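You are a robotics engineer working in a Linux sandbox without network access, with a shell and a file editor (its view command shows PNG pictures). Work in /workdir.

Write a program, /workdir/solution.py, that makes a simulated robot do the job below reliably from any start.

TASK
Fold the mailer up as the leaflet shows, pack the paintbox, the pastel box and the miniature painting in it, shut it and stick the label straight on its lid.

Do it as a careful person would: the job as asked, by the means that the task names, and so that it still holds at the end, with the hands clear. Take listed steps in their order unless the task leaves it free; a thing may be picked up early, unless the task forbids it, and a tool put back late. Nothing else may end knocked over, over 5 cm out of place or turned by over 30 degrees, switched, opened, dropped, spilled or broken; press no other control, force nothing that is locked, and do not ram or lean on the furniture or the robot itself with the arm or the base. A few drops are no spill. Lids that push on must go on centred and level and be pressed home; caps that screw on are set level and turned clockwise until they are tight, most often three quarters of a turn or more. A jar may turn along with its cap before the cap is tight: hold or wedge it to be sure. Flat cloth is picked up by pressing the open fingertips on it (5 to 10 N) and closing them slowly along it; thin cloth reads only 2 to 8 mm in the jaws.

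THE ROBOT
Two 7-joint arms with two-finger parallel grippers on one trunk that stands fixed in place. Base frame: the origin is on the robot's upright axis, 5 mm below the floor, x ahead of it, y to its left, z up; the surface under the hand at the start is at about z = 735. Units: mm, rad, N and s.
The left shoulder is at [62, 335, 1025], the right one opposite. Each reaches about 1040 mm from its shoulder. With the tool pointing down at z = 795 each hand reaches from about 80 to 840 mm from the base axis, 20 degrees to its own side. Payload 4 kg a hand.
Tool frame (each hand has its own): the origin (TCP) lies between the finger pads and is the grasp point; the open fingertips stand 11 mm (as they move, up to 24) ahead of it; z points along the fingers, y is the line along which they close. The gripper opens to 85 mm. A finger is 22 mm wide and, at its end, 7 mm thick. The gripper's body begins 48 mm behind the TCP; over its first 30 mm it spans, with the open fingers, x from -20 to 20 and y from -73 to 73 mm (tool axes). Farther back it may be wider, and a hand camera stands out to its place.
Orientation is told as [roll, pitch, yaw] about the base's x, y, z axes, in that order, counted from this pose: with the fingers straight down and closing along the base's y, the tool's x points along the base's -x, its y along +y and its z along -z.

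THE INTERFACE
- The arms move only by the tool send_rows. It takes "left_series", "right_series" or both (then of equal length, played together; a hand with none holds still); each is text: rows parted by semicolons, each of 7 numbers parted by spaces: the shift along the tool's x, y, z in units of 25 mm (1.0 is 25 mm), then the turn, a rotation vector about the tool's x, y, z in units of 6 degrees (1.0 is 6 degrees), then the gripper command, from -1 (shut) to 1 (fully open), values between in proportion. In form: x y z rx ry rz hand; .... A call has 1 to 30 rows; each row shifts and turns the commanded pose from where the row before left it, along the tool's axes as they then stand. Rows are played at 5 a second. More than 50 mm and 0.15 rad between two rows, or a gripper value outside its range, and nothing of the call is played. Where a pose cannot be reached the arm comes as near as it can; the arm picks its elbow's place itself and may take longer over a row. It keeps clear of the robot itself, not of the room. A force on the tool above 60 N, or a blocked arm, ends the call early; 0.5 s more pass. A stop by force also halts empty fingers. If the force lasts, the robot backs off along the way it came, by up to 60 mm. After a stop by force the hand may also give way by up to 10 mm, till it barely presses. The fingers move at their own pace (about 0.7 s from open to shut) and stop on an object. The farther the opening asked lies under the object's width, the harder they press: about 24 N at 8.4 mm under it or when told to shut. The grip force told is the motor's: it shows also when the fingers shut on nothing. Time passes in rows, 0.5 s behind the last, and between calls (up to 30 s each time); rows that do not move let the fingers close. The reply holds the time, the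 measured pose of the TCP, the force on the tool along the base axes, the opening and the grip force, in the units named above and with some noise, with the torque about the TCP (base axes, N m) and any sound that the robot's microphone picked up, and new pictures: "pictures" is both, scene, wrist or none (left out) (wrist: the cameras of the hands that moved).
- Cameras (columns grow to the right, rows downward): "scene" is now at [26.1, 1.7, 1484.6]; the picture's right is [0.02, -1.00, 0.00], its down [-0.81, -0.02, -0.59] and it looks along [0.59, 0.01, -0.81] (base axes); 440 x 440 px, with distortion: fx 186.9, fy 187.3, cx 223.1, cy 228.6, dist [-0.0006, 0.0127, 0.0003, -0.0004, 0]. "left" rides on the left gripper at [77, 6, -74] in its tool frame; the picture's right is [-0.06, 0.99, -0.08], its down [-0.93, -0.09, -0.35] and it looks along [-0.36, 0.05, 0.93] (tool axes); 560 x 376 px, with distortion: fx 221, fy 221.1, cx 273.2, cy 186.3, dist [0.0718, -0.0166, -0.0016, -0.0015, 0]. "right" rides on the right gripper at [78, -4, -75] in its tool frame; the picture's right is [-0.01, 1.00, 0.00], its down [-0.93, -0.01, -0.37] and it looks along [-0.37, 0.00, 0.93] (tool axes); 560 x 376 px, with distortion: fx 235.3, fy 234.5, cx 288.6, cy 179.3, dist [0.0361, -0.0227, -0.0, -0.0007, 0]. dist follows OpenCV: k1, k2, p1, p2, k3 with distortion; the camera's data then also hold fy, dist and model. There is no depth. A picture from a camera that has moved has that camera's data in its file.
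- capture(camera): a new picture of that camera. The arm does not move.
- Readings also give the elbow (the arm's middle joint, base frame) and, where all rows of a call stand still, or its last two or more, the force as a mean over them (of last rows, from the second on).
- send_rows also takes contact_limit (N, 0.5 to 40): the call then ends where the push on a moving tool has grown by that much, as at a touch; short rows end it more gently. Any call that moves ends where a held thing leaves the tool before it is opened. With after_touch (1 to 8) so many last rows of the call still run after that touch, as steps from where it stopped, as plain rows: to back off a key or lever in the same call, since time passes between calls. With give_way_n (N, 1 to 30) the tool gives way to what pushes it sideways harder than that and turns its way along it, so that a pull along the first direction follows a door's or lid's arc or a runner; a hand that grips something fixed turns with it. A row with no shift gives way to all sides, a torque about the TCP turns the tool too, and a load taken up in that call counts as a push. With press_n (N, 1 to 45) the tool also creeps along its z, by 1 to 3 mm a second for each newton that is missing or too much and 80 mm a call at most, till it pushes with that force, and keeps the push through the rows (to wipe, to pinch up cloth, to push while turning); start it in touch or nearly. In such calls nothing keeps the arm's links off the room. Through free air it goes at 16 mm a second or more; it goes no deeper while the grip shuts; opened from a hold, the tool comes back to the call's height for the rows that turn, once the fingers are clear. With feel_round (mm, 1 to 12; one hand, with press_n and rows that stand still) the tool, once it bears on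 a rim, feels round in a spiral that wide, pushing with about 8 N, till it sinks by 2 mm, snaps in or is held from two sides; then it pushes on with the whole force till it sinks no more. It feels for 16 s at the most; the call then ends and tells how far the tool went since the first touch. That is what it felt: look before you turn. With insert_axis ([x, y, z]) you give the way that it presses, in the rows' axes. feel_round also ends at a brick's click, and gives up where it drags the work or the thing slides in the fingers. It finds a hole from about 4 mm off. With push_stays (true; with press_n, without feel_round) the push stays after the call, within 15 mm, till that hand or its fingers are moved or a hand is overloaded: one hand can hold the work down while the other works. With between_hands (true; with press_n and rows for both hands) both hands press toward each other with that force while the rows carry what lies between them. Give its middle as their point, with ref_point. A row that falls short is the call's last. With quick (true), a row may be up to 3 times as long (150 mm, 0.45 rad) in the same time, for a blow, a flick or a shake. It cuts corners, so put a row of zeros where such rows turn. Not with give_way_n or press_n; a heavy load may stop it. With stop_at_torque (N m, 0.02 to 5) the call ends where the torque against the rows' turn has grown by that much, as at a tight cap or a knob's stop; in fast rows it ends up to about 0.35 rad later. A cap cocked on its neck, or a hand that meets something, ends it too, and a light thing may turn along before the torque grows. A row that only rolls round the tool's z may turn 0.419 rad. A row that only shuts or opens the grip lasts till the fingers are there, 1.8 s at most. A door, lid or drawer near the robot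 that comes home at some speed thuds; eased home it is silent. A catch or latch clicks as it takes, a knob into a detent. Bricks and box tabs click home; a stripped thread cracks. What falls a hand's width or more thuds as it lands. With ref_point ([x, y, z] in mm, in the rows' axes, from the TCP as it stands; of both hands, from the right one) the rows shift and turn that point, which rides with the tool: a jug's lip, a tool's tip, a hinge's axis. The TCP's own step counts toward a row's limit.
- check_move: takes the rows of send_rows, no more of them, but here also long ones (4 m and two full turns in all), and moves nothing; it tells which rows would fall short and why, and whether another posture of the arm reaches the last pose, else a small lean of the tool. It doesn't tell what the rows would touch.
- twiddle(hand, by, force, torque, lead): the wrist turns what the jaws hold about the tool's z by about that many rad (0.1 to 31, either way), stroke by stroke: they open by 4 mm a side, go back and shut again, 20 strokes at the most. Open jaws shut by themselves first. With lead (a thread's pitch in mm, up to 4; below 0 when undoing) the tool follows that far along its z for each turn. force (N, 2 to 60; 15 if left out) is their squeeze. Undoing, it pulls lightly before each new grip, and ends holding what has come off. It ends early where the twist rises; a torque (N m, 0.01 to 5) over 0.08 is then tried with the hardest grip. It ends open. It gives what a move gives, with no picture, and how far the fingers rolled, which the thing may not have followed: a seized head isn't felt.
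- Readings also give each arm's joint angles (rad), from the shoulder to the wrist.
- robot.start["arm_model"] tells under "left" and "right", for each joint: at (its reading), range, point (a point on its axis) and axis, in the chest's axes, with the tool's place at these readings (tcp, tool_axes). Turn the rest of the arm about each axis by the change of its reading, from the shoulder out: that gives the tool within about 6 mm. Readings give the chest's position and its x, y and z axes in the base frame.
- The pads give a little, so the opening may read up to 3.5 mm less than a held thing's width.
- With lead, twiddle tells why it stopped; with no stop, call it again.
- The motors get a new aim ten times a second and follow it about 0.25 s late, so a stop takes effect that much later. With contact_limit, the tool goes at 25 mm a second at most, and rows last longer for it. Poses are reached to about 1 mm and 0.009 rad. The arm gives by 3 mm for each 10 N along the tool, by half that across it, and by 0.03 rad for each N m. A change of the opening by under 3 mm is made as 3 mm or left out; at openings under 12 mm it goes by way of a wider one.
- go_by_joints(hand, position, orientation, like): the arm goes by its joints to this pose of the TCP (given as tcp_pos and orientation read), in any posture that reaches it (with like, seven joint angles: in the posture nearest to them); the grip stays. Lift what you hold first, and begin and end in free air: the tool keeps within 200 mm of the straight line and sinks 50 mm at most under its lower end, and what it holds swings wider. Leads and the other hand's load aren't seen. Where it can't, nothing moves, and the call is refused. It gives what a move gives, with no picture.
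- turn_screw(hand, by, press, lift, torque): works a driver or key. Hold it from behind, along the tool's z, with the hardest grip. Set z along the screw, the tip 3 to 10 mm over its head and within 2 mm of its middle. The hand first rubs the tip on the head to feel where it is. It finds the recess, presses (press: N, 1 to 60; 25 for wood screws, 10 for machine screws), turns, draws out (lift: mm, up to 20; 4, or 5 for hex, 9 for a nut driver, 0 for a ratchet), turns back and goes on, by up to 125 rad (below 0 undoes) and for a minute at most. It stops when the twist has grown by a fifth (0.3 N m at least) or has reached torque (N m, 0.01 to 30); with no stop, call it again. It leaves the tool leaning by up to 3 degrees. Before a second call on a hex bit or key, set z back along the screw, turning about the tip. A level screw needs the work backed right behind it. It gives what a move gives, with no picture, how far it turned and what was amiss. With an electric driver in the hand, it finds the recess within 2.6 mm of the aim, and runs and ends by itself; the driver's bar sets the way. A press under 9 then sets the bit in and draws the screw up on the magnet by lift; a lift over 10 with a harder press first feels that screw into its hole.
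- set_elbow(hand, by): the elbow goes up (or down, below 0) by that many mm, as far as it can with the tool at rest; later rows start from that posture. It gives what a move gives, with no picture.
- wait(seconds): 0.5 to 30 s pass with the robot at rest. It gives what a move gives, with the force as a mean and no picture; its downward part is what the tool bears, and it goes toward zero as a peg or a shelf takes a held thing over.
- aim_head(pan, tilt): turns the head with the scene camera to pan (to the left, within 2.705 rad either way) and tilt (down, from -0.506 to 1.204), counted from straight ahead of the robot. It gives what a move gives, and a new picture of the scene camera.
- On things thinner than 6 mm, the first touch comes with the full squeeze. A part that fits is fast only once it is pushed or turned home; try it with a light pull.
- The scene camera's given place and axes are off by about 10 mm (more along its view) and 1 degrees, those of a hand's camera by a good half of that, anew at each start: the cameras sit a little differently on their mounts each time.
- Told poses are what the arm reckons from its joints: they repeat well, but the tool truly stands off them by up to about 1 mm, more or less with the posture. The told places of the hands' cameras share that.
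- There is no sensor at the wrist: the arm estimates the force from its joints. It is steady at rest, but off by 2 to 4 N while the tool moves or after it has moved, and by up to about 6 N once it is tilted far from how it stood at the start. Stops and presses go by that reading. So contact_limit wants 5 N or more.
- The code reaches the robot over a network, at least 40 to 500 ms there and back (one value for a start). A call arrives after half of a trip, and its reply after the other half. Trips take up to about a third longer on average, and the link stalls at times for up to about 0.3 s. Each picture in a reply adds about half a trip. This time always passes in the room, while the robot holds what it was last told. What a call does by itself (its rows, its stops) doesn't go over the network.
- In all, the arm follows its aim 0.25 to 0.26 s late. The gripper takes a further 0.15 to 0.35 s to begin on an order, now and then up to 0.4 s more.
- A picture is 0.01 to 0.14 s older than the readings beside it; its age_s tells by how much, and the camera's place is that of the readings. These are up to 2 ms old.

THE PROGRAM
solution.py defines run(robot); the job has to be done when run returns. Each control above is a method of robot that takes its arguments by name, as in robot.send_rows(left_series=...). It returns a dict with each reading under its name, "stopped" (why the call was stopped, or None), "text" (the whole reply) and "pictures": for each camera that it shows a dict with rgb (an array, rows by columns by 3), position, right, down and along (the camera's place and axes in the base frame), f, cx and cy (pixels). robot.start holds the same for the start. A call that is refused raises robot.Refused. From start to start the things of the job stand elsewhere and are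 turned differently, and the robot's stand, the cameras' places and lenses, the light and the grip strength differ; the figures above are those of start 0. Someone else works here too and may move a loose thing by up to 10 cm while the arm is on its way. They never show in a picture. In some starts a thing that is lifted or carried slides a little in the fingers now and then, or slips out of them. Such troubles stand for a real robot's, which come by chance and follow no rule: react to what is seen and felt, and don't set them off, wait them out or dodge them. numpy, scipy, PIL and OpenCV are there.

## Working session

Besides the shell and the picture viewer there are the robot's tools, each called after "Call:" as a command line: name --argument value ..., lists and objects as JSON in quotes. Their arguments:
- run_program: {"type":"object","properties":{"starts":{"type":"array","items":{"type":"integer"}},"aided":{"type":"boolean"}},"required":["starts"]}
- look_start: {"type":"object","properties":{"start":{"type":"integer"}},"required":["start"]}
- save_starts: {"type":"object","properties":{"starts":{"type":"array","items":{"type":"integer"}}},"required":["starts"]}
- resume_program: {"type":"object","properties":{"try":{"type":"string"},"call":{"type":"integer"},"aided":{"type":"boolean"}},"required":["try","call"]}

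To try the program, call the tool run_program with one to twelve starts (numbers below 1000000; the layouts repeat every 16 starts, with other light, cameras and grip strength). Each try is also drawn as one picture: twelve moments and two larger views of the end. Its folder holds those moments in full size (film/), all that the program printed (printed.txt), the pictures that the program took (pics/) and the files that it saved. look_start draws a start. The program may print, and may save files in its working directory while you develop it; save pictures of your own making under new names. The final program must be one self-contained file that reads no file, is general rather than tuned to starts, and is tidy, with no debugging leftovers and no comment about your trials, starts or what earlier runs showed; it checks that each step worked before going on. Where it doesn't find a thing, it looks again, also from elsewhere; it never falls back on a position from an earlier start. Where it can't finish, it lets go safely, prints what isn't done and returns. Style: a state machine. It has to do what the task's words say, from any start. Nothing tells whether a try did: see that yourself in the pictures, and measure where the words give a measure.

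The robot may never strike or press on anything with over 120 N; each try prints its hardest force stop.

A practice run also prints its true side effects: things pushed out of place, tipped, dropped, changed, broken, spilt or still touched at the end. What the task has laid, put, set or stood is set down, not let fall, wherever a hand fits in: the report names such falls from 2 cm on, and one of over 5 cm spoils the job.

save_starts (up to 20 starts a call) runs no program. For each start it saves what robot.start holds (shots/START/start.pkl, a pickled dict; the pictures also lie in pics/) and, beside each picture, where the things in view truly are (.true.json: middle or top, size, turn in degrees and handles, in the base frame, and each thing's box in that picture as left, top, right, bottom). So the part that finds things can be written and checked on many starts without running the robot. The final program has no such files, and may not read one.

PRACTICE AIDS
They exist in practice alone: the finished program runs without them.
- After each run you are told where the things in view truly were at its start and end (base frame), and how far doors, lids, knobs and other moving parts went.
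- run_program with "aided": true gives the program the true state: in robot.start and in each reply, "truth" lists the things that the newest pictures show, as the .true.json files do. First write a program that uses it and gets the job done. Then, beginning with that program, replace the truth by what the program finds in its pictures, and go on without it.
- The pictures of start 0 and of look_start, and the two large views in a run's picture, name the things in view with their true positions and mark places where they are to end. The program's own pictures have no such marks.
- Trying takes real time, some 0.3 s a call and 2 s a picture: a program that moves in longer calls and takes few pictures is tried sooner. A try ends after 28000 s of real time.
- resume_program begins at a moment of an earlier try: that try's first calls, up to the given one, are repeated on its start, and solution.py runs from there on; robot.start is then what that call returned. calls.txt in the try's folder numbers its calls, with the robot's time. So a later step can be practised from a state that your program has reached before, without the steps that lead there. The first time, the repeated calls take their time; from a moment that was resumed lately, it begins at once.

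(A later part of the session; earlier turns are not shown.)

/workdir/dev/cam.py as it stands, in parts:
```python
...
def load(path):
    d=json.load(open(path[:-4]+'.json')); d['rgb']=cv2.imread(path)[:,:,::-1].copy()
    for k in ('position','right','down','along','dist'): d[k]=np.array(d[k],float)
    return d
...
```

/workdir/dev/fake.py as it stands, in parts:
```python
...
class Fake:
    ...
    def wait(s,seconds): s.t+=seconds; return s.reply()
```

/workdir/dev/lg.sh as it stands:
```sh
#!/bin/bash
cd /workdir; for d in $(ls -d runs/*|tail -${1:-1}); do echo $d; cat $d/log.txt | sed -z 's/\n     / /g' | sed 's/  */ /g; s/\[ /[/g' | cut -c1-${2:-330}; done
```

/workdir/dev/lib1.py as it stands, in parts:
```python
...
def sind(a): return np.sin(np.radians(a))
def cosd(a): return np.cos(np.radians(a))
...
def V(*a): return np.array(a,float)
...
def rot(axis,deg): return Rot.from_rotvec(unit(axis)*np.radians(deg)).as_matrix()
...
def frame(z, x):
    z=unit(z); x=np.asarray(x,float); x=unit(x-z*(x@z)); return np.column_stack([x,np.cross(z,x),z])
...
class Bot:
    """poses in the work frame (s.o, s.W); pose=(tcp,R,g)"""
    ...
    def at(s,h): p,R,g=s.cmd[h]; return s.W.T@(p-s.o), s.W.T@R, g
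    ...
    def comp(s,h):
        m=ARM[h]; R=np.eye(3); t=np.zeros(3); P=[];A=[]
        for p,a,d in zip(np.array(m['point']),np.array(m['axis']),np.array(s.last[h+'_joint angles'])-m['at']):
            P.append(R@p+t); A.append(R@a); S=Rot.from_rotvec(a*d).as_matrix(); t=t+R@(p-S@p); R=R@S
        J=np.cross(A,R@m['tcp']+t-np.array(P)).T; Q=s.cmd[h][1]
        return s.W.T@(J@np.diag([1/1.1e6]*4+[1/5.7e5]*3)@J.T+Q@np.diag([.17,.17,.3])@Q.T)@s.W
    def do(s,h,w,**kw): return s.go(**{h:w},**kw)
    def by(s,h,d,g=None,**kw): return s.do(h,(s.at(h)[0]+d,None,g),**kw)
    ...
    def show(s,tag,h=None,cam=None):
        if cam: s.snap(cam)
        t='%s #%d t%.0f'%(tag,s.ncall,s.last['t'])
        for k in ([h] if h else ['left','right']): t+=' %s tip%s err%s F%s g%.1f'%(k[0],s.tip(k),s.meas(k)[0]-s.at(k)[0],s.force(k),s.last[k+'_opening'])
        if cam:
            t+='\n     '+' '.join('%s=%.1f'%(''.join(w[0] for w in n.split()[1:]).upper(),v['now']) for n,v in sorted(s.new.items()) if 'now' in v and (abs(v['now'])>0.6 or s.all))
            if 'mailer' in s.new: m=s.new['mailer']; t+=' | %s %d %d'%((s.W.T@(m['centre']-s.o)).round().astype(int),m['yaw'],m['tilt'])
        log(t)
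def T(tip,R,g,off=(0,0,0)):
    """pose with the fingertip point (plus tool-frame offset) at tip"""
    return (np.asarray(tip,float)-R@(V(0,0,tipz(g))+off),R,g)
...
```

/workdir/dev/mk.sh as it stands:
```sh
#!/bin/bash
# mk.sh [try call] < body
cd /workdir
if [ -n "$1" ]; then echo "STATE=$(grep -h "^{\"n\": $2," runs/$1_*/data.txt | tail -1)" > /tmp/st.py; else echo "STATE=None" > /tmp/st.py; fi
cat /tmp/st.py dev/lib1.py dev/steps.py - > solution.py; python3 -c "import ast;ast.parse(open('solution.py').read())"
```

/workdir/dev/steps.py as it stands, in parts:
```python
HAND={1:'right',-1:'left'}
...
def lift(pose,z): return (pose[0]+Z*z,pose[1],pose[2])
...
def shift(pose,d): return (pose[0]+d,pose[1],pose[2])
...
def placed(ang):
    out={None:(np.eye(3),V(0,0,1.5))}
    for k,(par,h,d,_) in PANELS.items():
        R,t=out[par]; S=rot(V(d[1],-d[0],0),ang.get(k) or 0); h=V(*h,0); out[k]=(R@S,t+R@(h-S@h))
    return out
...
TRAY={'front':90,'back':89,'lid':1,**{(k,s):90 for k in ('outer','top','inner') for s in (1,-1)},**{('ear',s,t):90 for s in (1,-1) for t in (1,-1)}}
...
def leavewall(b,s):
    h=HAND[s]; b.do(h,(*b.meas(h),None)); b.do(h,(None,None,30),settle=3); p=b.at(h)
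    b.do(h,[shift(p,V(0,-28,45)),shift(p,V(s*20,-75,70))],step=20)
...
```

```bash
cd /workdir; cat dev/dry.py; cat dev/kin.py; cat dev/cam.py; cat dev/mont.py; ls dev runs
```

```text
import sys,os; sys.path.insert(0,'/workdir/dev')
from fake import *
src=open('/workdir/solution.py').read(); os.chdir('/tmp')
f=Fake(int(sys.argv[1]) if len(sys.argv)>1 else 15); ns={}; exec(src,ns); S=ns['STATE']; f.card=ns['CARD']
if S:
    for h in f.m: f.q[h]=np.array(S['last'][h+'_joint angles']); f.c[h]=[np.array(S['cmd'][h][0]),np.array(S['cmd'][h][1]),S['cmd'][h][2]]
    f.truth[0]['centre']=S['o']; f.truth[0]['yaw']=np.degrees(np.arctan2(S['W'][1][0],S['W'][0][0]))
try: ns['run'](f)
except SystemExit: pass
np.set_printoptions(precision=2)
print(''.join(l for l in open('/tmp/log.txt') if 'reach' in l),'t',f.t)
for h in f.m: q=np.array([r[1][h][3] for r in f.rows]); print(h,'min',q.min(0),'max',q.max(0))
def cloud(p,R,g,sp=12):
    tz=ns['tipz'](g); w=g/2; B=[]
    for s in (-1,1): B+=[(-11,11,s*w,s*(w+6),tz-37,tz),(-11,11,s*w,s*(w+13),tz-39,tz-5),(-14,14,s*w,s*(w+30),tz-52,tz-44),(-18,18,s*20,s*(46+.66*w),(tz-48-65)/2-4,(tz-48-65)/2+4)]
    B+=[(-20,20,-62-.3*w,62+.3*w,-85,-60),(-20,20,-30,30,-85,-50),(-56,38,-38,38,-122,-83),(70,98,-20,20,-120,-85),(0,75,-45,45,-175,-135),(-40,40,-40,40,-260,-122),(-50,50,-50,50,-360,-260)]
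    P=np.vstack([np.stack(np.meshgrid(*[np.linspace(b[i],b[i+1],int(abs(b[i+1]-b[i])/sp)+2) for i in (0,2,4)]),-1).reshape(-1,3) for b in B])
    P=P[~((P[:,2]<-82)&(P[:,2]>-134)&(P[:,0]>-41)&(P[:,0]<41)&(np.hypot(P[:,0],P[:,1])>42)&((P[:,2]<-86)|(abs(P[:,0])>20)))&~((P[:,0]<-41)&(abs(P[:,1])>22)&(P[:,2]>-125))]
    return p+P@R.T,P
from scipy.spatial import cKDTree
n0=S['n'] if S else 0; z0=S['o'][2] if S else f.truth[0]['foot_top_z'][0]; hh=[];zz=[]
for n,r,_ in f.rows[::2]:
    (a,pa),(b,pb)=cloud(*r['left'][:3]),cloud(*r['right'][:3]); hh.append((round(cKDTree(a).query(b)[0].min()),n+n0)); zz.append((round(min(a[pa[:,2]<-20,2].min(),b[pb[:,2]<-20,2].min())-z0),n+n0))
print('hand-hand',min(hh),'body-table',min(zz))

import cv2
if S:
    o,W=np.array(S['o']),np.array(S['W']); DT={}
    for k,v in ns['PANELS'].items():
        m=np.ones((800,800),np.uint8); cv2.fillPoly(m,[np.round(np.array(v[3])+400).astype(np.int32)],0); DT[k]=cv2.distanceTransform(m,cv2.DIST_L2,5)
    worst={}
    for n,r,card in f.rows:
        if not card: continue
        pl=ns['placed'](card)
        for h in r:
            a,pa=cloud(*r[h][:3],sp=5); a=(a-o)@W; keep=(a[:,2]<280)&(abs(a[:,0])<270); a=a[keep]; pa=pa[keep]
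            for k,v in ns['PANELS'].items():
                j=k; act=False
                while j: act|=(j in card and card[j] is None); j=ns['PANELS'][j][0]
                if act or k=='base': continue
                c=(a-pl[k][1])@pl[k][0]; m=(abs(c[:,2])<12)&(abs(c[:,:2])<390).all(1); c=c[m]
                if not len(c): continue
                d=np.hypot(DT[k][(c[:,1]+400.5).astype(int),(c[:,0]+400.5).astype(int)],np.maximum(abs(c[:,2])-1.5,0)); i=d.argmin()
                if d[i]<worst.get((n+n0,h[0],k),(8,))[0]: worst[n+n0,h[0],k]=(round(float(d[i]),1),pa[m][i].round().tolist())
    for k,v in worst.items(): print('near',k,v)
import numpy as np, pickle
from scipy.spatial.transform import Rotation as Rot
def fk(m,q,chest):
    R=np.eye(3); t=np.array(chest,float); P=[];A=[]
    for p,a,d in zip(np.array(m['point']),np.array(m['axis']),np.array(q)-m['at']):
        P.append(R@p+t); A.append(R@a); S=Rot.from_rotvec(a*d).as_matrix(); t=t+R@(p-S@p); R=R@S
    return R@m['tcp']+t, R@np.array(m['tool_axes']).T, np.array(P), np.array(A)
import numpy as np, cv2, json
def load(path):
    d=json.load(open(path[:-4]+'.json')); d['rgb']=cv2.imread(path)[:,:,::-1].copy()
    for k in ('position','right','down','along','dist'): d[k]=np.array(d[k],float)
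    return d
def project(c,P):
    d=np.asarray(P,float)-c['position']; z=d@c['along']; x=(d@c['right'])/z; y=(d@c['down'])/z
    k1,k2,p1,p2,k3=c['dist']; r=x*x+y*y; g=1+k1*r+k2*r*r+k3*r**3
    u=c['f']*(x*g+2*p1*x*y+p2*(r+2*x*x))+c['cx']; v=c['fy']*(y*g+p1*(r+2*y*y)+2*p2*x*y)+c['cy']
    bad=(z<=1)|(r>3.2)
    return np.stack([np.where(bad,-999,u),np.where(bad,-999,v)],-1)
def rect(c,o,ex,ey,xr,yr,s):
    X,Y=np.meshgrid(np.arange(xr[0],xr[1],1/s),np.arange(yr[1],yr[0],-1/s))
    uv=project(c,np.array(o)+X[...,None]*np.array(ex)+Y[...,None]*np.array(ey)).astype(np.float32)
    return cv2.remap(c['rgb'],uv[...,0],uv[...,1],cv2.INTER_CUBIC)
import sys,cv2,numpy as np
# mont.py out scale cols [-r] files
out,sc,cols=sys.argv[1],float(sys.argv[2]),int(sys.argv[3]); fs=sys.argv[4:]
rot='-r' in fs; fs=[f for f in fs if f!='-r']
ims=[]
for f in fs:
    im=cv2.imread(f)
    if 'scene' in f or 'film' in f: im=im[60:436] if im.shape[0]==440 else im
    elif rot: im=im[::-1,::-1]
    im=cv2.resize(im,None,fx=sc,fy=sc,interpolation=cv2.INTER_CUBIC if sc>1 else cv2.INTER_AREA)
    cv2.putText(im,f.split('/')[-1][:-4],(4,16),0,0.5,(0,255,255),1); ims.append(im)
H=max(i.shape[0] for i in ims);W=max(i.shape[1] for i in ims)
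rows=(len(ims)+cols-1)//cols
g=np.zeros((rows*H,cols*W,3),np.uint8)
for k,i in enumerate(ims): g[k//cols*H:k//cols*H+i.shape[0],k%cols*W:k%cols*W+i.shape[1]]=i
cv2.imwrite(out,g)
dev:
cam.py
dry.py
fake.py
jt.py
kin.py
lg.sh
lib0.py
lib1.py
mk.sh
mont.py
steps.py

runs:
002_start13
003_start13
004_start13
005_start13
006_start13
007_start13
008_start13
009_start13
010_start13
011_start13
012_start13
013_start13
014_start13
015_start13
016_start13
017_start15
018_start15
019_start15
020_start15
021_start15
022_start15
023_start15
024_start15
025_start15
026_start15
027_start15
028_start15
029_start15
030_start15
031_start15
032_start15
033_start15
034_start15
035_start15
036_start15
037_start15
038_start15
039_start15
040_start15
041_start15
042_start15
```

```bash
cd /workdir; cat dev/fake.py; cat runs/042_start15/log.txt | tail -20; ls runs/042_start15 runs/042_start15/pics runs/042_start15/film; python3 - <<'E'
import json
d=json.load(open('shots/15/pics/000_scene.true.json'))
for t in d if isinstance(d,list) else d['things']: print(t)
E
```

```text
import sys,json,pickle,numpy as np
sys.path.insert(0,'/workdir/dev')
from kin import *
R0=np.diag([-1.,1,-1])
WT=np.ones(7); NULL=0.0; LIM=0.0
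def ik(m,chest,q,p,R,it=12):
    lo,hi=np.array(m['range']).T; q=np.array(q,float)
    for i in range(it):
        c,Q,P,A=fk(m,q,chest)
        e=np.r_[(p-c)/1000,0.3*Rot.from_matrix(R@Q.T).as_rotvec()]
        if np.abs(e).max()<2e-5: break
        J=np.vstack([np.cross(A,c-P).T/1000,0.3*A.T]); w=WT.copy()
        for k in range(3):
            dq=w*(J.T@np.linalg.solve((J*w)@J.T+1e-4*np.eye(6),e))
            bad=((q+dq>hi)|(q+dq<lo))&(w>0)&((q>=hi-1e-6)|(q<=lo+1e-6))
            if not bad.any(): break
            w[bad]=0
        q=np.clip(q+dq,lo,hi)
    c,Q,P,A=fk(m,q,chest)
    return q,np.linalg.norm(p-c),np.linalg.norm(Rot.from_matrix(R@Q.T).as_rotvec())
class Fake:
    class Refused(Exception): pass
    def __init__(s,n):
        s.start=pickle.load(open(f'/workdir/shots/{n}/start.pkl','rb')); s.m=s.start['arm_model']; s.ch=s.start['chest position']
        s.truth=json.load(open(f'/workdir/shots/{n}/pics/000_scene.true.json'))['things']; s.start['truth']=s.truth
        s.q={h:np.array(s.start[h+'_joint angles']) for h in s.m}; s.t=0; s.hist=[]; s.rows=[]
        s.c={h:[np.array(s.start[h+'_tcp_pos']),Rot.from_euler('xyz',s.start[h+'_orientation']).as_matrix()@R0,85] for h in s.m}
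    def reply(s,text=''):
        r=dict(t=s.t,text=text,stopped=None)
        for h in s.m: r.update({h+'_tcp_pos':s.c[h][0].tolist(),h+'_orientation':Rot.from_matrix(s.c[h][1]@R0).as_euler('xyz').tolist(),h+'_force':[0,0,0],h+'_wrist_torque':[0,0,0],h+'_gripper_force':0,h+'_opening':s.c[h][2],h+'_joint angles':s.q[h].tolist()})
        s.hist.append(r); return r
    def send_rows(s,left_series=None,right_series=None,**kw):
        ser={h:np.array([r.split() for r in v.split(';')],float) for h,v in (('left',left_series),('right',right_series)) if v}
        for i in range(len(next(iter(ser.values())))):
            s.t+=0.2; text=''
            for h,v in ser.items():
                p,R,g=s.c[h]; r=v[i]; s.c[h]=[p+R@r[:3]*25,R@Rot.from_rotvec(r[3:6]*np.radians(6)).as_matrix(),(r[6]+1)*42.5]
                s.q[h],e,a=ik(s.m[h],s.ch,s.q[h],*s.c[h][:2])
                if e>3 or a>0.03:
                    text=f'{h} hand out of reach row {i} {e:.0f} {a:.2f} {s.q[h].round(2)}'; s.c[h][:2]=fk(s.m[h],s.q[h],s.ch)[:2]; s.c[h][1]=Rot.from_matrix(s.c[h][1]).as_matrix()
            s.rows.append((len(s.hist)+1,{h:(*s.c[h],s.q[h]) for h in s.m},dict(s.card)))
            if text: return s.reply(text)
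        s.t+=0.8; return s.reply()
    def capture(s,camera):
        s.hist.append(s.hist[-1] if s.hist else s.start); return dict(truth=s.truth,pictures={camera:None})
    def wait(s,seconds): s.t+=seconds; return s.reply()
out #264 t501 l tip[-268.7  -80.3  167.8] err[ 1.2 -1.1 -0.3] F[-2.3  1.3  0.1] g55.1
     LIW=86.7 LOW=89.6 LWT=92.7 RFE=89.5 ROW=89.6 RWT=93.8 TF=1.0 | [0 0 2] -86 0
free #266 t508 l tip[-268.8  -70.3  169.1] err[ 1.2 -0.3 -0.9] F[-1.4 -0.  -1.9] g0.0 r tip[330.2 -44.2 199.5] err[-0.6 -0.  -0.4] F[-0.2  1.  -0.9] g38.8
     LIW=86.7 LOW=89.6 LWT=92.7 RFE=89.5 ROW=89.6 RWT=93.8 TF=1.0 | [0 0 2] -86 0
hold #269 t516 l tip[-93.7 -22.9  40.8] err[ 2.  -0.3  2.3] F[ 0.4 -0.8  6.1] g9.5
pre #271 t519 r tip[136.3  84.4 134.1] err[-0.7  0.5  0.1] F[ 0.4  0.1 -1.8] g0.0
     BW=89.5 FW=89.7 LBE=89.5 LFE=89.5 LIW=87.4 LOW=89.7 LWT=93.0 RBE=89.5 RWT=93.7 | [ 2 -1  2] -86 0
wing #273 t525 r tip[ 40.2  31.5 133.7] err[-0.8 -0.3 -0.3] F[ 0.9 -2.  -1.9] g0.0
     FW=89.5 LBE=89.5 LIW=87.3 LOW=89.7 LWT=93.0 L=-2.7 RIW=85.7 RLW=156.8 RWT=93.7 TF=1.0 | [0 0 2] -85 0
rel #276 t539 r tip[170.9 -10.  153.9] err[ 0.6 -0.2 -0.1] F[ 0.3  0.8 -1.5] g0.0
     BW=89.1 FW=89.3 LBE=89.5 LIW=87.3 LOW=89.7 LWT=93.0 L=-1.5 RLW=93.0 ROW=89.6 RWT=93.7 | [ 1 -1  2] -86 0
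hold #282 t551 r tip[ 95.1 -22.   40.6] err[-0.5  1.   2.7] F[-1.2  2.7  4.8] g9.5
pre #284 t555 l tip[-135.7   82.5  132.4] err[ 1.4 -1.4 -1.5] F[ 0.3  0.3 -0.9] g0.0
     BW=89.4 FW=89.3 LBE=89.5 LWT=92.0 RBE=89.5 RFE=89.5 RIW=86.6 RLW=92.9 ROW=89.8 RWT=93.8 | [ 0 -1  2] -86 0
wing #286 t560 l tip[-39.7  30.4 132.6] err[ 1.4 -1.4 -1.3] F[ 0.2 -1.5 -2.6] g0.0
     FW=89.2 LLW=155.6 LWT=92.0 L=-3.0 RBE=89.6 RFE=89.6 RIW=86.6 RLW=92.8 ROW=89.9 RWT=93.8 TF=1.0 | [1 0 2] -87 0
rel #289 t574 l tip[-169.1  -11.1  152.8] err[ 1.3 -1.3 -1.1] F[ 2.  -0.5 -1.7] g0.0
     BW=89.4 FW=89.1 LLW=92.3 LOW=89.6 LWT=92.0 L=-1.4 RBE=89.5 RIW=86.6 RLW=92.8 ROW=89.8 RWT=93.8 | [0 0 2] -86 0
end #293 t580 l tip[-169.3  -11.2  152.8] err[ 1.  -1.4 -1.1] F[ 1.7 -1.2 -2.1] g0.0 r tip[114.6 -97.5 110.6] err[-0.9 -0.2 -0.2] F[ 0.6  2.8 -1.3] g29.6
     FW=89.1 LBE=89.5 LIW=87.5 LLW=92.2 LOW=89.6 LWT=92.0 RBE=89.5 RIW=86.7 RLW=92.8 ROW=89.6 RWT=92.7 | [ 0 -1  2] -87 0
runs/042_start15:
calls.txt
data.txt
film
film.png
log.txt
pics
printed.txt
solution.py

runs/042_start15/film:
00_428s.png
01_452s.png
02_452s.png
03_477s.png
04_508s.png
05_508s.png
06_508s.png
07_536s.png
08_572s.png
09_580s.png
10_580s.png
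11_580s.png

runs/042_start15/pics:
318_left.json
318_left.png
320_left.json
320_left.png
323_left.json
323_left.png
326_scene.json
326_scene.png
331_right.json
331_right.png
333_right.json
333_right.png
337_right.json
337_right.png
345_left.json
345_left.png
347_left.json
347_left.png
351_left.json
351_left.png
355_scene.json
355_scene.png
{'name': 'mailer', 'centre': [397.0, -26.0, 728.0], 'size': [196.0, 115.0, 3.0], 'yaw': -89.0, 'tilt': 0, 'foot_top_z': [726.0, 729.0], 'box': [194, 198, 244, 226]}
{'name': 'paintbox', 'centre': [585.0, 221.0, 734.0], 'size': [116.0, 49.0, 15.0], 'yaw': -107.0, 'tilt': 0, 'foot_top_z': [726.0, 742.0], 'box': [147, 167, 175, 182]}
{'name': 'mailer inside', 'top': [401.0, -26.0, 729.0], 'size': [152.0, 88.0], 'yaw': -89.0}
{'name': 'pastel box', 'centre': [474.0, 366.0, 734.0], 'size': [74.0, 51.0, 16.0], 'yaw': -70.0, 'tilt': 0, 'foot_top_z': [726.0, 742.0], 'box': [114, 189, 135, 205]}
{'name': 'miniature painting', 'centre': [643.0, 422.0, 735.0], 'size': [80.0, 54.0, 17.0], 'yaw': 37.0, 'tilt': 0, 'foot_top_z': [726.0, 744.0], 'box': [108, 156, 128, 174]}
{'name': 'label', 'centre': [447.0, -392.0, 801.0], 'size': [100.0, 95.0, 0.0], 'yaw': -101.0, 'tilt': 0, 'foot_top_z': [800.0, 802.0], 'box': [299, 178, 327, 201]}
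{'name': 'mailer left inner wall', 'centre': [394.0, 183.0, 728.0], 'handles': [[393.0, 210.0, 728.0]], 'moves': 'turns', 'axis': [1.0, 0.02, 0.0], 'pivot': [394.0, 149.0, 728.0], 'now': 0.0, 'shut_open': [90.0, 0.0], 'box': [157, 201, 176, 226]}
{'name': 'leaflet', 'centre': [837.0, 313.0, 859.0], 'size': [420.0, 193.0, 265.0], 'yaw': -89.0, 'tilt': 0, 'foot_top_z': [726.0, 992.0], 'box': [90, 72, 190, 151]}
{'name': 'mailer left lid wing', 'centre': [579.0, 90.0, 728.0], 'handles': [[589.0, 117.0, 728.0]], 'moves': 'turns', 'axis': [1.0, 0.02, 0.0], 'pivot': [578.0, 64.0, 728.0], 'now': 0.0, 'shut_open': [90.0, 0.0], 'box': [183, 167, 197, 186]}
{'name': 'mailer left back ear', 'centre': [486.0, 96.0, 728.0], 'handles': [[482.0, 116.0, 728.0]], 'moves': 'turns', 'axis': [1.0, 0.02, 0.0], 'pivot': [489.0, 70.0, 728.0], 'now': 0.0, 'shut_open': [90.0, 0.0], 'box': [183, 186, 195, 200]}
{'name': 'mailer left wall top', 'centre': [394.0, 146.0, 728.0], 'moves': 'turns', 'axis': [1.0, 0.02, 0.0], 'pivot': [395.0, 142.0, 728.0], 'now': 0.0, 'shut_open': [90.0, 0.0], 'box': [175, 201, 178, 226]}
{'name': 'mailer back wall', 'centre': [490.0, -25.0, 728.0], 'moves': 'turns', 'axis': [0.02, -1.0, 0.0], 'pivot': [455.0, -25.0, 728.0], 'now': -0.0, 'shut_open': [90.0, 0.0], 'box': [195, 184, 241, 200]}
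{'name': 'mailer right back ear', 'centre': [490.0, -145.0, 728.0], 'handles': [[487.0, -165.0, 728.0]], 'moves': 'turns', 'axis': [-1.0, -0.02, 0.0], 'pivot': [492.0, -120.0, 728.0], 'now': 0.0, 'shut_open': [90.0, 0.0], 'box': [239, 185, 253, 198]}
{'name': 'mailer right outer wall', 'centre': [399.0, -160.0, 728.0], 'moves': 'turns', 'axis': [-1.0, -0.02, 0.0], 'pivot': [399.0, -124.0, 728.0], 'now': -0.0, 'shut_open': [90.0, 0.0], 'box': [242, 197, 262, 224]}
{'name': 'mailer left outer wall', 'centre': [395.0, 107.0, 728.0], 'moves': 'turns', 'axis': [1.0, 0.02, 0.0], 'pivot': [396.0, 72.0, 728.0], 'now': -0.0, 'shut_open': [90.0, 0.0], 'box': [176, 200, 195, 227]}
{'name': 'mailer lid', 'centre': [581.0, -23.0, 728.0], 'moves': 'turns', 'axis': [0.02, -1.0, 0.0], 'pivot': [525.0, -24.0, 728.0], 'now': -0.0, 'shut_open': [90.0, 0.0], 'box': [197, 164, 237, 186]}
```

View /workdir/start0/pics/000_scene.png

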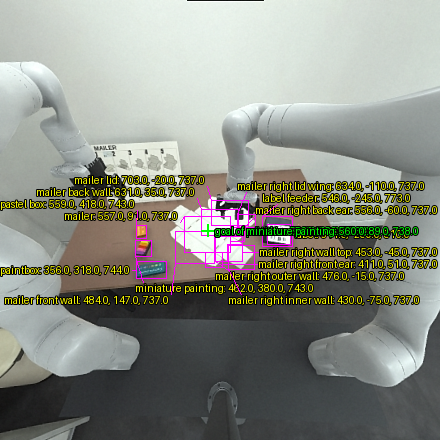

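View /workdir/runs/042_start15/film.png

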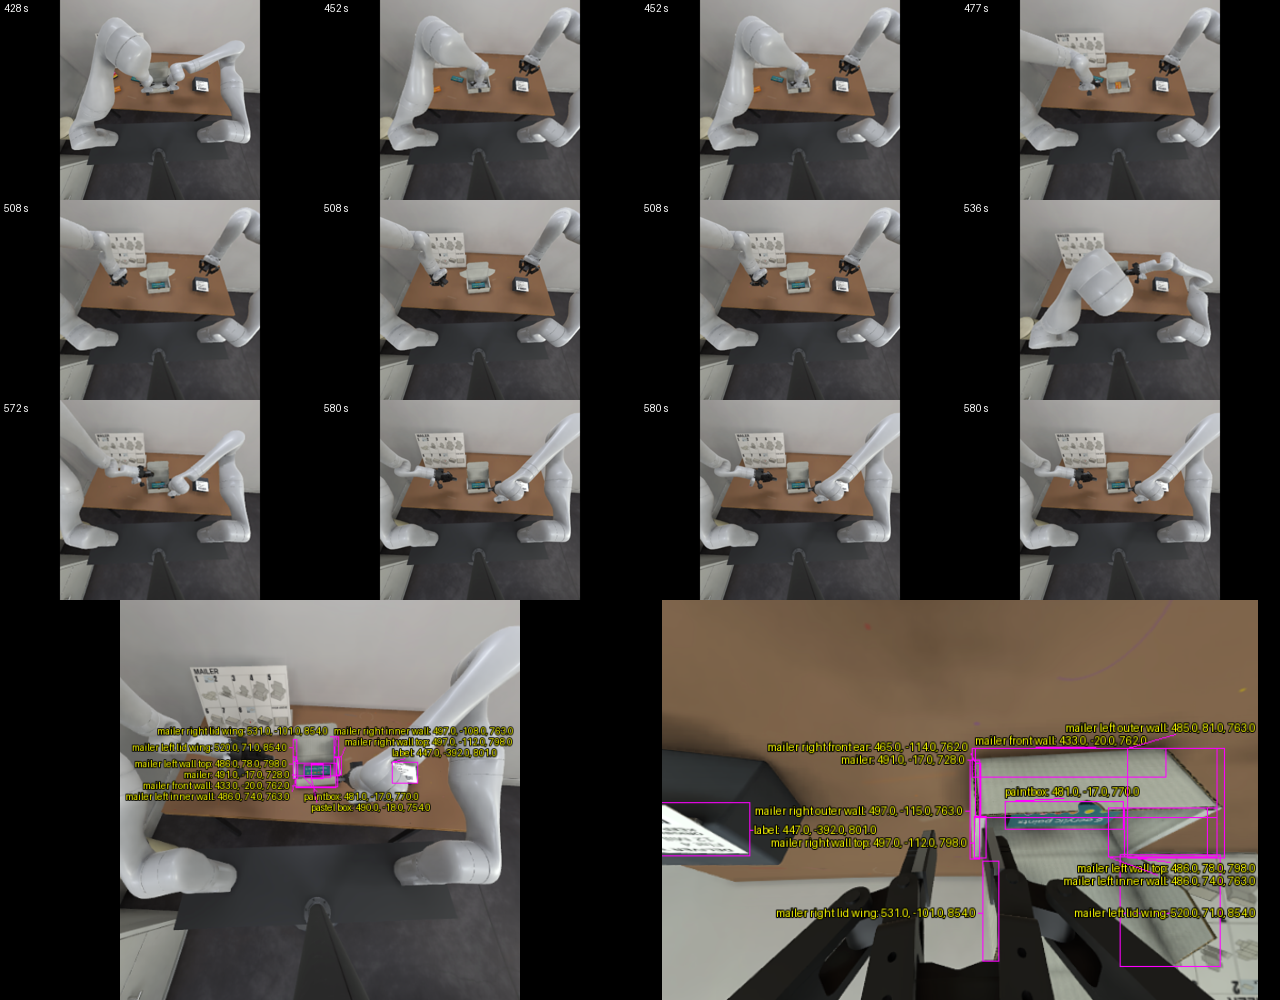

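```bash
cd /workdir; cat >> dev/steps.py <<'E'
def tuckpose(s,a,g,out=0,lean=75):
    Q,o=placed({**CARD,'tuck':a})['tuck']; R=frame(V(-s*sind(lean),-cosd(lean),0),Y)
    p=T(o+Q@(V(s*60,239+42,0)-R[:,2]*out),Q@R,3)
    return (p[0],p[1],g)
def tuck(b,s,top=95,dwell=8):
    h=HAND[s]
    b.do(h,[tuckpose(s,0,50,110),tuckpose(s,0,50)],settle=1); b.show('pre',h,h); CARD['tuck']=None
    b.do(h,(None,None,0),settle=3); b.show('grip',h,h)
    for a0,a1 in ((0,30),(30,top)): b.do(h,[tuckpose(s,a,0) for a in np.linspace(a0,a1,8)],settle=1); b.show('tuck',None,h)
    wait(b,dwell)
    b.do(h,[tuckpose(s,a,0) for a in np.linspace(top,60,5)]); b.do(h,(None,None,30),settle=2)
    b.do(h,tuckpose(s,60,30,90)); b.show('rel',h,h); CARD['tuck']=55
E
dev/mk.sh 042 289 <<'E'
def run(robot):
    b=Bot(robot); CARD.update(TRAY); CARD.update({('wing',1):93,('wing',-1):93,'lid':-1.4,'back':89.4})
    tuck(b,-1)
    leavewall(b,1); b.show('end',None,'scene')
E
python3 dev/dry.py
```

```text
 t 30.199999999999978
left min [-0.19  0.68  0.1   1.72  1.31 -1.7  -0.61] max [ 0.02  1.1   0.23  2.18  1.95 -1.2   1.71]
right min [-0.08  1.05 -1.53  2.27  1.68  1.47  0.81] max [-0.07  1.25 -1.31  2.45  1.97  1.52  0.96]
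hand-hand (121, 296) body-table (68, 304)
near (290, 'r', 'front') (0.0, [14.0, 4.0, -20.0])
near (290, 'r', ('ear', 1, -1)) (0.0, [-11.0, -0.0, -4.0])
near (290, 'r', ('outer', 1)) (0.0, [-11.0, -3.0, -8.0])
near (290, 'r', ('top', 1)) (0.0, [-11.0, -0.0, -8.0])
near (290, 'r', ('inner', 1)) (0.0, [-11.0, 6.0, -8.0])
near (292, 'r', 'front') (0.0, [14.0, 4.0, -20.0])
near (292, 'r', ('ear', 1, -1)) (0.0, [-11.0, -0.0, -4.0])
near (292, 'r', ('outer', 1)) (0.0, [-11.0, -3.0, -8.0])
near (292, 'r', ('top', 1)) (0.0, [-11.0, -0.0, -8.0])
near (292, 'r', ('inner', 1)) (0.0, [-11.0, 6.0, -8.0])
near (294, 'r', 'front') (0.0, [14.0, 4.0, -20.0])
near (294, 'r', ('ear', 1, -1)) (0.0, [-11.0, -0.0, -4.0])
near (294, 'r', ('outer', 1)) (0.0, [-11.0, -3.0, -8.0])
near (294, 'r', ('top', 1)) (0.0, [-11.0, -0.0, -8.0])
near (294, 'r', ('inner', 1)) (0.0, [-11.0, 6.0, -8.0])
near (296, 'r', 'front') (0.0, [14.0, 4.0, -20.0])
near (296, 'r', ('ear', 1, -1)) (0.0, [-11.0, -0.0, -4.0])
near (296, 'r', ('outer', 1)) (0.0, [-11.0, -3.0, -8.0])
near (296, 'r', ('top', 1)) (0.0, [-11.0, -0.0, -8.0])
near (296, 'r', ('inner', 1)) (0.0, [-11.0, 6.0, -8.0])
near (296, 'l', ('wing', -1)) (1.0, [-11.0, 13.0, -0.0])
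near (299, 'l', ('wing', -1)) (1.0, [-11.0, 13.0, -0.0])
near (299, 'r', 'front') (0.0, [14.0, 4.0, -20.0])
near (299, 'r', ('ear', 1, -1)) (0.0, [-11.0, -0.0, -4.0])
near (299, 'r', ('outer', 1)) (0.0, [-11.0, -3.0, -8.0])
near (299, 'r', ('top', 1)) (0.0, [-11.0, -0.0, -8.0])
near (299, 'r', ('inner', 1)) (0.0, [-11.0, 6.0, -8.0])
near (300, 'r', 'front') (0.0, [14.0, 4.0, -20.0])
near (300, 'r', ('ear', 1, -1)) (0.0, [-11.0, -0.0, -4.0])
near (300, 'r', ('outer', 1)) (0.0, [-11.0, -3.0, -8.0])
near (300, 'r', ('top', 1)) (0.0, [-11.0, -0.0, -8.0])
near (300, 'r', ('inner', 1)) (0.0, [-11.0, 6.0, -8.0])
near (301, 'r', 'front') (0.0, [14.0, 4.0, -20.0])
near (301, 'r', ('ear', 1, -1)) (0.0, [-11.0, -0.0, -4.0])
near (301, 'r', ('outer', 1)) (0.0, [-11.0, -3.0, -8.0])
near (301, 'r', ('top', 1)) (0.0, [-11.0, -0.0, -8.0])
near (301, 'r', ('inner', 1)) (0.0, [-11.0, 6.0, -8.0])
near (303, 'r', 'front') (0.0, [14.0, 4.0, -20.0])
near (303, 'r', ('ear', 1, -1)) (0.0, [-11.0, -0.0, -4.0])
near (303, 'r', ('outer', 1)) (0.0, [-11.0, -3.0, -8.0])
near (303, 'r', ('top', 1)) (0.0, [-11.0, -0.0, -8.0])
near (303, 'r', ('inner', 1)) (0.0, [-11.0, 6.0, -8.0])
near (304, 'r', 'front') (0.0, [14.0, 15.0, -20.0])
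near (305, 'r', 'front') (0.0, [11.0, 15.0, -4.0])
```

```bash
cd /workdir; sed -i "s/    for k,v in worst.items(): print('near',k,v)/    agg={}\n    for k,v in worst.items(): agg.setdefault(k[1:],[]).append((v[0],k[0],v[1]))\n    for k,v in agg.items(): print('near',k,min(v),'calls',[x[1] for x in v])/" dev/dry.py
dev/mk.sh 042 289 <<'E'
def run(robot):
    b=Bot(robot); CARD.update(TRAY); CARD.update({('wing',1):93,('wing',-1):93,'lid':-1.4,'back':89.4})
    tuck(b,-1,90)
    leavewall(b,1); b.show('end',None,'scene')
E
```

```text
(no output)
```

Call:
resume_program --try "042_start15" --call 289 --aided true

```text
start 15: the program ran to its end; ended at 609 s after 17 calls; force stops 0; side effects: none; picture: runs/043_start15/film.png
truly, at the start (base frame, mm): mailer middle [397.0, -26.0, 728.0], turned -89.0 degrees; paintbox middle [585.0, 221.0, 734.0], turned -107.0 degrees; mailer inside top [401.0, -26.0, 729.0], turned -89.0 degrees; pastel box middle [474.0, 366.0, 734.0], turned -70.0 degrees; miniature painting middle [643.0, 422.0, 735.0], turned 37.0 degrees; label middle [447.0, -392.0, 801.0], turned -101.0 degrees; mailer left inner wall middle [394.0, 183.0, 728.0], turned to 0.0 degrees (shut 90.0, open 0.0); leaflet middle [837.0, 313.0, 859.0], turned -89.0 degrees; mailer left lid wing middle [579.0, 90.0, 728.0], turned to 0.0 degrees (shut 90.0, open 0.0); mailer left back ear middle [486.0, 96.0, 728.0], turned to 0.0 degrees (shut 90.0, open 0.0); mailer left wall top middle [394.0, 146.0, 728.0], turned to 0.0 degrees (shut 90.0, open 0.0); mailer back wall middle [490.0, -25.0, 728.0], turned to -0.0 degrees (shut 90.0, open 0.0); mailer right back ear middle [490.0, -145.0, 728.0], turned to 0.0 degrees (shut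 90.0, open 0.0); mailer right outer wall middle [399.0, -160.0, 728.0], turned to -0.0 degrees (shut 90.0, open 0.0); mailer left outer wall middle [395.0, 107.0, 728.0], turned to -0.0 degrees (shut 90.0, open 0.0); mailer lid middle [581.0, -23.0, 728.0], turned to -0.0 degrees (shut 90.0, open 0.0)
truly, at the end (base frame, mm): mailer middle [491.0, -17.0, 728.0], turned -87.0 degrees; paintbox middle [481.0, -17.0, 770.0], turned -87.0 degrees; pastel box middle [489.0, -18.0, 754.0], turned -177.0 degrees; miniature painting middle [489.0, -18.0, 738.0], turned 3.0 degrees; label middle [447.0, -392.0, 801.0], turned -101.0 degrees; mailer right front ear middle [465.0, -113.0, 762.0], turned to 89.5 degrees (shut 90.0, open 0.0); mailer right wall top middle [497.0, -112.0, 798.0], turned to 92.7 degrees (shut 90.0, open 0.0); mailer left lid wing middle [519.0, 71.0, 854.0], turned to 92.2 degrees (shut 90.0, open 0.0); mailer right outer wall middle [497.0, -115.0, 763.0], turned to 89.6 degrees (shut 90.0, open 0.0); mailer right lid wing middle [529.0, -100.0, 854.0], turned to 92.8 degrees (shut 90.0, open 0.0); mailer right inner wall middle [497.0, -108.0, 763.0], turned to 86.7 degrees (shut 90.0, open 0.0); mailer front wall middle [433.0, -20.0, 762.0], turned to 89.0 degrees (shut 90.0, open 0.0); mailer left wall top middle [485.0, 78.0, 798.0], turned to 91.9 degrees (shut 90.0, open 0.0); mailer right back ear middle [529.0, -110.0, 762.0], turned to 89.5 degrees (shut 90.0, open 0.0); mailer tuck flap middle [526.0, -14.0, 929.0], turned to 51.5 degrees (shut 90.0, open 0.0); mailer left outer wall middle [485.0, 82.0, 763.0], turned to 89.6 degrees (shut 90.0, open 0.0)
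truly, parts that move: mailer left inner wall turns from 90 (shut) to 0 (open) degrees: 0 at the start, 0 to 87.5 on the way, 87.5 at the end; mailer left lid wing turns from 90 (shut) to 0 (open) degrees: 0 at the start, 0 to 156 on the way, 92.2 at the end; mailer left back ear turns from 90 (shut) to 0 (open) degrees: 0 at the start, 0 to 0 on the way, 0 at the end; mailer left wall top turns from 90 (shut) to 0 (open) degrees: 0 at the start, 0 to 93.1 on the way, 91.9 at the end; mailer back wall turns from 90 (shut) to 0 (open) degrees: -0 at the start, -0 to 89.5 on the way, 89.2 at the end; mailer right back ear turns from 90 (shut) to 0 (open) degrees: 0 at the start, 0 to 89.5 on the way, 89.5 at the end; mailer right outer wall turns from 90 (shut) to 0 (open) degrees: -0 at the start, -0 to 89.9 on the way, 89.6 at the end; mailer left outer wall turns from 90 (shut) to 0 (open) degrees: -0 at the start, -0 to 89.8 on the way, 89.6 at the end
```

```bash
cd /workdir; dev/lg.sh
```

```text
runs/043_start15
pre #291 t579 l tip[-62. 62.4 224.6] err[1.2 -1.2 -1.1] F[0.2 1.1 -1.6] g50.5 BW=89.4 FW=89.1 LLW=92.2 L=-1.4 RBE=89.5 RIW=86.6 RLW=92.8 ROW=89.8 RWT=93.8 TF=1.0 | [0 -1 2] -86 0
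grip #293 t582 l tip[-58.7 62.1 223.7] err[1.3 -1.5 -1.2] F[0.3 0.9 -1.8] g2.7 BW=89.4 FW=89.1 LLW=92.2 LWT=92.0 L=-1.1 RIW=86.6 RLW=92.8 ROW=89.8 RWT=93.8 | [0 -1 2] -86 0
tuck #295 t585 l tip[-58.5 40.7 219.5] err[1.5 -1.7 -0.5] F[3.4 -0.8 -0.9] g3.0 r tip[95.1 -22. 40. ] err[-0.5 0.9 2.1] F[-0.8 2.2 4.6] g9.5 FW=89.1 LLW=92.2 L=1.2 RBE=89.5 RFE=89.5 RIW=86.6 RLW=92.8 ROW=89.7 RWT=93.8 TF=26.1 | [0 0 2] -86 0
tuck #297 t589 l tip[-58.8 19.7 184.4] err[1.3 -0.5 -0.1] F[3.1 -1.5 2. ] g2.7 r tip[95. -21.9 39.9] err[-0.6 1. 2. ] F[-0.9 2.5 4.3] g9.5 FW=89.0 LLW=92.2 LWT=92.0 L=0.7 RBE=89.5 RIW=86.6 RLW=92.8 ROW=89.7 RWT=93.8 TF=88.3 | [0 0 2] -86 0
rel #302 t603 l tip[-146.1 5.3 216.9] err[1.5 -1.4 -0.6] F[3.9 -0.4 -1.8] g30.0 BW=89.1 FW=89.0 LLW=92.2 LWT=92.0 RBE=89.5 RIW=86.6 RLW=92.8 ROW=89.7 RWT=93.8 | [0 0 2] -86 0
end #306 t608 l tip[-145.7 5.4 216.7] err[1.9 -1.3 -0.8] F[2.9 -0.3 -1.6] g30.0 r tip[114.9 -97.2 109.7] err[0. 0.2 -0.6] F[-0.4 3.2 -1.4] g29.6 FW=89.0 LIW=87.5 LLW=92.2 LOW=89.6 LWT=91.9 RBE=89.5 RIW=86.7 RLW=92.8 ROW=89.6 RWT=92.7 TF=51.5 | [0 -1 2] -87 0
```

```bash
cd /workdir; cat >> dev/steps.py <<'E'
def lidpt(L,Tk,r,panel):
    Q,o=placed({**CARD,'lid':L,'tuck':Tk})[panel]; return o+Q@V(0,239+r,-1.5)
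def shuttool(s,tilt): return rot(X,tilt)@frame(-Z,-s*X)
def diepose(s,L,Tk,gap,r=45,t0=-20):
    R=shuttool(s,t0+L); rear=np.sign(R[1,1]); B=lidpt(L,Tk,r,'tuck')+X*s*40
    n=rot(X,L+CARD['back']-90)@Y; g=(lidpt(L,Tk,0,'lid')-B)@n/(rear*R[:,1]@n)+gap
    return T(B,R,g,V(0,-rear*g/2,0))
def lidpose(s,L,tilt,g,a=30):
    R=shuttool(s,tilt); rear=np.sign(R[1,1])
    return T(lidpt(L,0,-a,'lid')+X*s*40,R,g,V(0,rear*g/2,0))
def shut(b,s):
    h=HAND[s]; o=HAND[-s]
    p0=diepose(s,0,52,30)
    b.do(h,[lift(b.at(h),60),shift(p0,V(s*60,0,70)),lift(p0,25)],settle=1); b.show('pre',h,o); CARD['lid']=None
    b.do(h,[diepose(s,0,a,np.interp(a,[52,100],[30,15])) for a in np.linspace(52,110,8)],step=6,settle=1); b.show('t110',h,o)
    b.do(h,diepose(s,0,110,0),step=3,settle=2); b.show('die',h,o)
    for a0,a1 in ((0,25),(25,50),(50,62)): b.do(h,[diepose(s,a,110,0) for a in np.linspace(a0,a1,7)],settle=1); b.show('lid%d'%a1,h,o)
    b.do(h,[lidpose(s,62,35,55),lidpose(s,62,20,70),lidpose(s,64,10,70)],step=6,settle=1); b.show('open',h,o)
    b.do(h,[lidpose(s,a,10,70) for a in (70,76,82,86,91)],step=5,settle=1); b.show('down',h,o)
    b.by(h,b.comp(h)@V(0,0,-15),step=2,settle=2); b.show('press',h,o); wait(b,10)
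    b.by(h,Z*60,step=5,settle=2); b.show('up',h,o)
E
dev/mk.sh 043 306 <<'E'
def run(robot):
    b=Bot(robot); CARD.update(TRAY); CARD.update({('wing',1):93,('wing',-1):93,'lid':0,'back':89.2,'tuck':52})
    b.do('right',T(V(230,-40,120),rot(Y,50)@frame(-Z,-X),85))
    shut(b,-1); b.show('end',None,'scene')
E
python3 dev/dry.py
```

```text
 t 42.199999999999996
left min [-0.17  0.33  0.22  0.58  1.59 -1.97 -2.35] max [ 1.72  1.01  0.98  2.19  2.83 -0.08  0.92]
right min [-1.05  1.08 -1.79  1.8   0.96  1.24  0.85] max [-0.19  1.7  -1.6   2.4   1.64  1.47  1.04]
hand-hand (169, 322) body-table (88, 324)
near ('l', 'front') (5.2, 318, [-11.0, 36.0, 16.0]) calls [318, 320]
```

Call:
resume_program --try "043_start15" --call 306 --aided true

```text
start 15: the program ran to its end; ended at 634 s after 12 calls; force stops 0; side effects: art box lid is still touched; art box flap is still touched; picture: runs/044_start15/film.png
truly, at the start (base frame, mm): mailer middle [397.0, -26.0, 728.0], turned -89.0 degrees; paintbox middle [585.0, 221.0, 734.0], turned -107.0 degrees; mailer inside top [401.0, -26.0, 729.0], turned -89.0 degrees; pastel box middle [474.0, 366.0, 734.0], turned -70.0 degrees; miniature painting middle [643.0, 422.0, 735.0], turned 37.0 degrees; label middle [447.0, -392.0, 801.0], turned -101.0 degrees; mailer left inner wall middle [394.0, 183.0, 728.0], turned to 0.0 degrees (shut 90.0, open 0.0); leaflet middle [837.0, 313.0, 859.0], turned -89.0 degrees; mailer left lid wing middle [579.0, 90.0, 728.0], turned to 0.0 degrees (shut 90.0, open 0.0); mailer left back ear middle [486.0, 96.0, 728.0], turned to 0.0 degrees (shut 90.0, open 0.0); mailer left wall top middle [394.0, 146.0, 728.0], turned to 0.0 degrees (shut 90.0, open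 0.0); mailer back wall middle [490.0, -25.0, 728.0], turned to -0.0 degrees (shut 90.0, open 0.0); mailer right back ear middle [490.0, -145.0, 728.0], turned to 0.0 degrees (shut 90.0, open 0.0); mailer right outer wall middle [399.0, -160.0, 728.0], turned to -0.0 degrees (shut 90.0, open 0.0); mailer left outer wall middle [395.0, 107.0, 728.0], turned to -0.0 degrees (shut 90.0, open 0.0); mailer lid middle [581.0, -23.0, 728.0], turned to -0.0 degrees (shut 90.0, open 0.0)
truly, at the end (base frame, mm): mailer middle [490.0, -17.0, 728.0], turned -86.0 degrees; paintbox middle [480.0, -17.0, 770.0], turned -86.0 degrees; pastel box middle [489.0, -18.0, 754.0], turned -177.0 degrees; miniature painting middle [488.0, -18.0, 738.0], turned 4.0 degrees; label middle [447.0, -392.0, 801.0], turned -101.0 degrees; mailer tuck flap middle [448.0, -20.0, 831.0], turned to 112.5 degrees (shut 90.0, open 0.0); mailer lid middle [500.0, -16.0, 830.0], turned to 54.0 degrees (shut 90.0, open 0.0); mailer left lid wing middle [479.0, 69.0, 808.0], turned to 92.2 degrees (shut 90.0, open 0.0); mailer left wall top middle [483.0, 78.0, 798.0], turned to 91.9 degrees (shut 90.0, open 0.0); mailer front wall middle [432.0, -21.0, 762.0], turned to 89.4 degrees (shut 90.0, open 0.0); mailer left front ear middle [451.0, 76.0, 762.0], turned to 89.5 degrees (shut 90.0, open 0.0); mailer left outer wall middle [483.0, 82.0, 763.0], turned to 89.6 degrees (shut 90.0, open 0.0); mailer back wall middle [547.0, -12.0, 763.0], turned to 91.1 degrees (shut 90.0, open 0.0); mailer right lid wing middle [492.0, -102.0, 808.0], turned to 92.8 degrees (shut 90.0, open 0.0); mailer right wall top middle [497.0, -112.0, 798.0], turned to 92.7 degrees (shut 90.0, open 0.0); mailer right inner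 wall middle [497.0, -108.0, 763.0], turned to 86.7 degrees (shut 90.0, open 0.0)
truly, parts that move: mailer left inner wall turns from 90 (shut) to 0 (open) degrees: 0 at the start, 0 to 87.5 on the way, 87.5 at the end; mailer left lid wing turns from 90 (shut) to 0 (open) degrees: 0 at the start, 0 to 92.3 on the way, 92.2 at the end; mailer left back ear turns from 90 (shut) to 0 (open) degrees: 0 at the start, 0 to 0 on the way, 0 at the end; mailer left wall top turns from 90 (shut) to 0 (open) degrees: 0 at the start, 0 to 92 on the way, 91.9 at the end; mailer back wall turns from 90 (shut) to 0 (open) degrees: -0 at the start, -0 to 91.1 on the way, 91.1 at the end; mailer right back ear turns from 90 (shut) to 0 (open) degrees: 0 at the start, 0 to 89.5 on the way, 89.5 at the end; mailer right outer wall turns from 90 (shut) to 0 (open) degrees: -0 at the start, -0 to 89.8 on the way, 89.6 at the end; mailer left outer wall turns from 90 (shut) to 0 (open) degrees: -0 at the start, -0 to 89.6 on the way, 89.6 at the end
```

```bash
cd /workdir; dev/lg.sh; ls runs/044*/pics; python3 dev/mont.py pics/b.png 0.7 3 $(ls runs/044*/pics/*right.png)
```

```text
runs/044_start15
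pre #309 t617 l tip[-38.7 56.8 224.1] err[1.4 -1.1 -1.8] F[-0.2 2.8 -3.4] g68.8 BW=89.2 LLW=92.2 LWT=91.9 RBE=89.5 RIW=86.7 RLW=92.8 ROW=89.6 RWT=92.7 TF=51.5 | [0 -1 2] -87 0
t110 #311 t622 l tip[-38.6 44.9 160.4] err[1.4 -1.2 1. ] F[-0.7 -1.2 2.9] g63.5 BW=89.7 LIW=87.5 LLW=92.2 LOW=89.6 LWT=91.9 L=3.4 RLW=92.8 ROW=89.6 RWT=92.7 TF=105.0 | [0 -1 2] -87 0
die #313 t624 l tip[-38.7 37.4 161.7] err[1.2 -1.5 -0.1] F[0.4 0.6 1.8] g47.9 BW=89.7 LIW=87.5 LLW=92.2 LOW=89.6 LWT=91.9 L=3.5 RLW=92.8 ROW=89.6 RWT=92.7 TF=107.0 | [0 -1 2] -87 0
lid25 #315 t627 l tip[-39.3 2.2 146. ] err[0.6 -0.7 1. ] F[0.4 0.2 2.2] g46.7 BW=91.1 FW=89.4 LFE=89.5 LIW=87.5 LLW=92.2 LOW=89.6 LWT=91.9 L=17.7 RLW=92.8 RWT=92.7 TF=107.7 | [0 -2 2] -86 0
lid50 #317 t630 l tip[-38.4 -24.5 115.1] err[1.7 -1.5 0.3] F[0.2 -1.1 2.4] g48.3 BW=91.1 FW=89.4 LFE=89.5 LIW=87.5 LLW=92.2 LOW=89.6 LWT=91.9 L=44.5 RLW=92.8 RWT=92.7 TF=113.9 | [0 -4 2] -86 0
 # 318 ["left hand out of reach, approached as far as the arm can: row 6 (row 6: the arm would meet the robot's body; short by 4.0 mm and 0.035 rad)"]
373_scene.json
373_scene.png
376_right.json
376_right.png
378_right.json
378_right.png
380_right.json
380_right.png
382_right.json
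382_right.png
384_right.json
384_right.png
```

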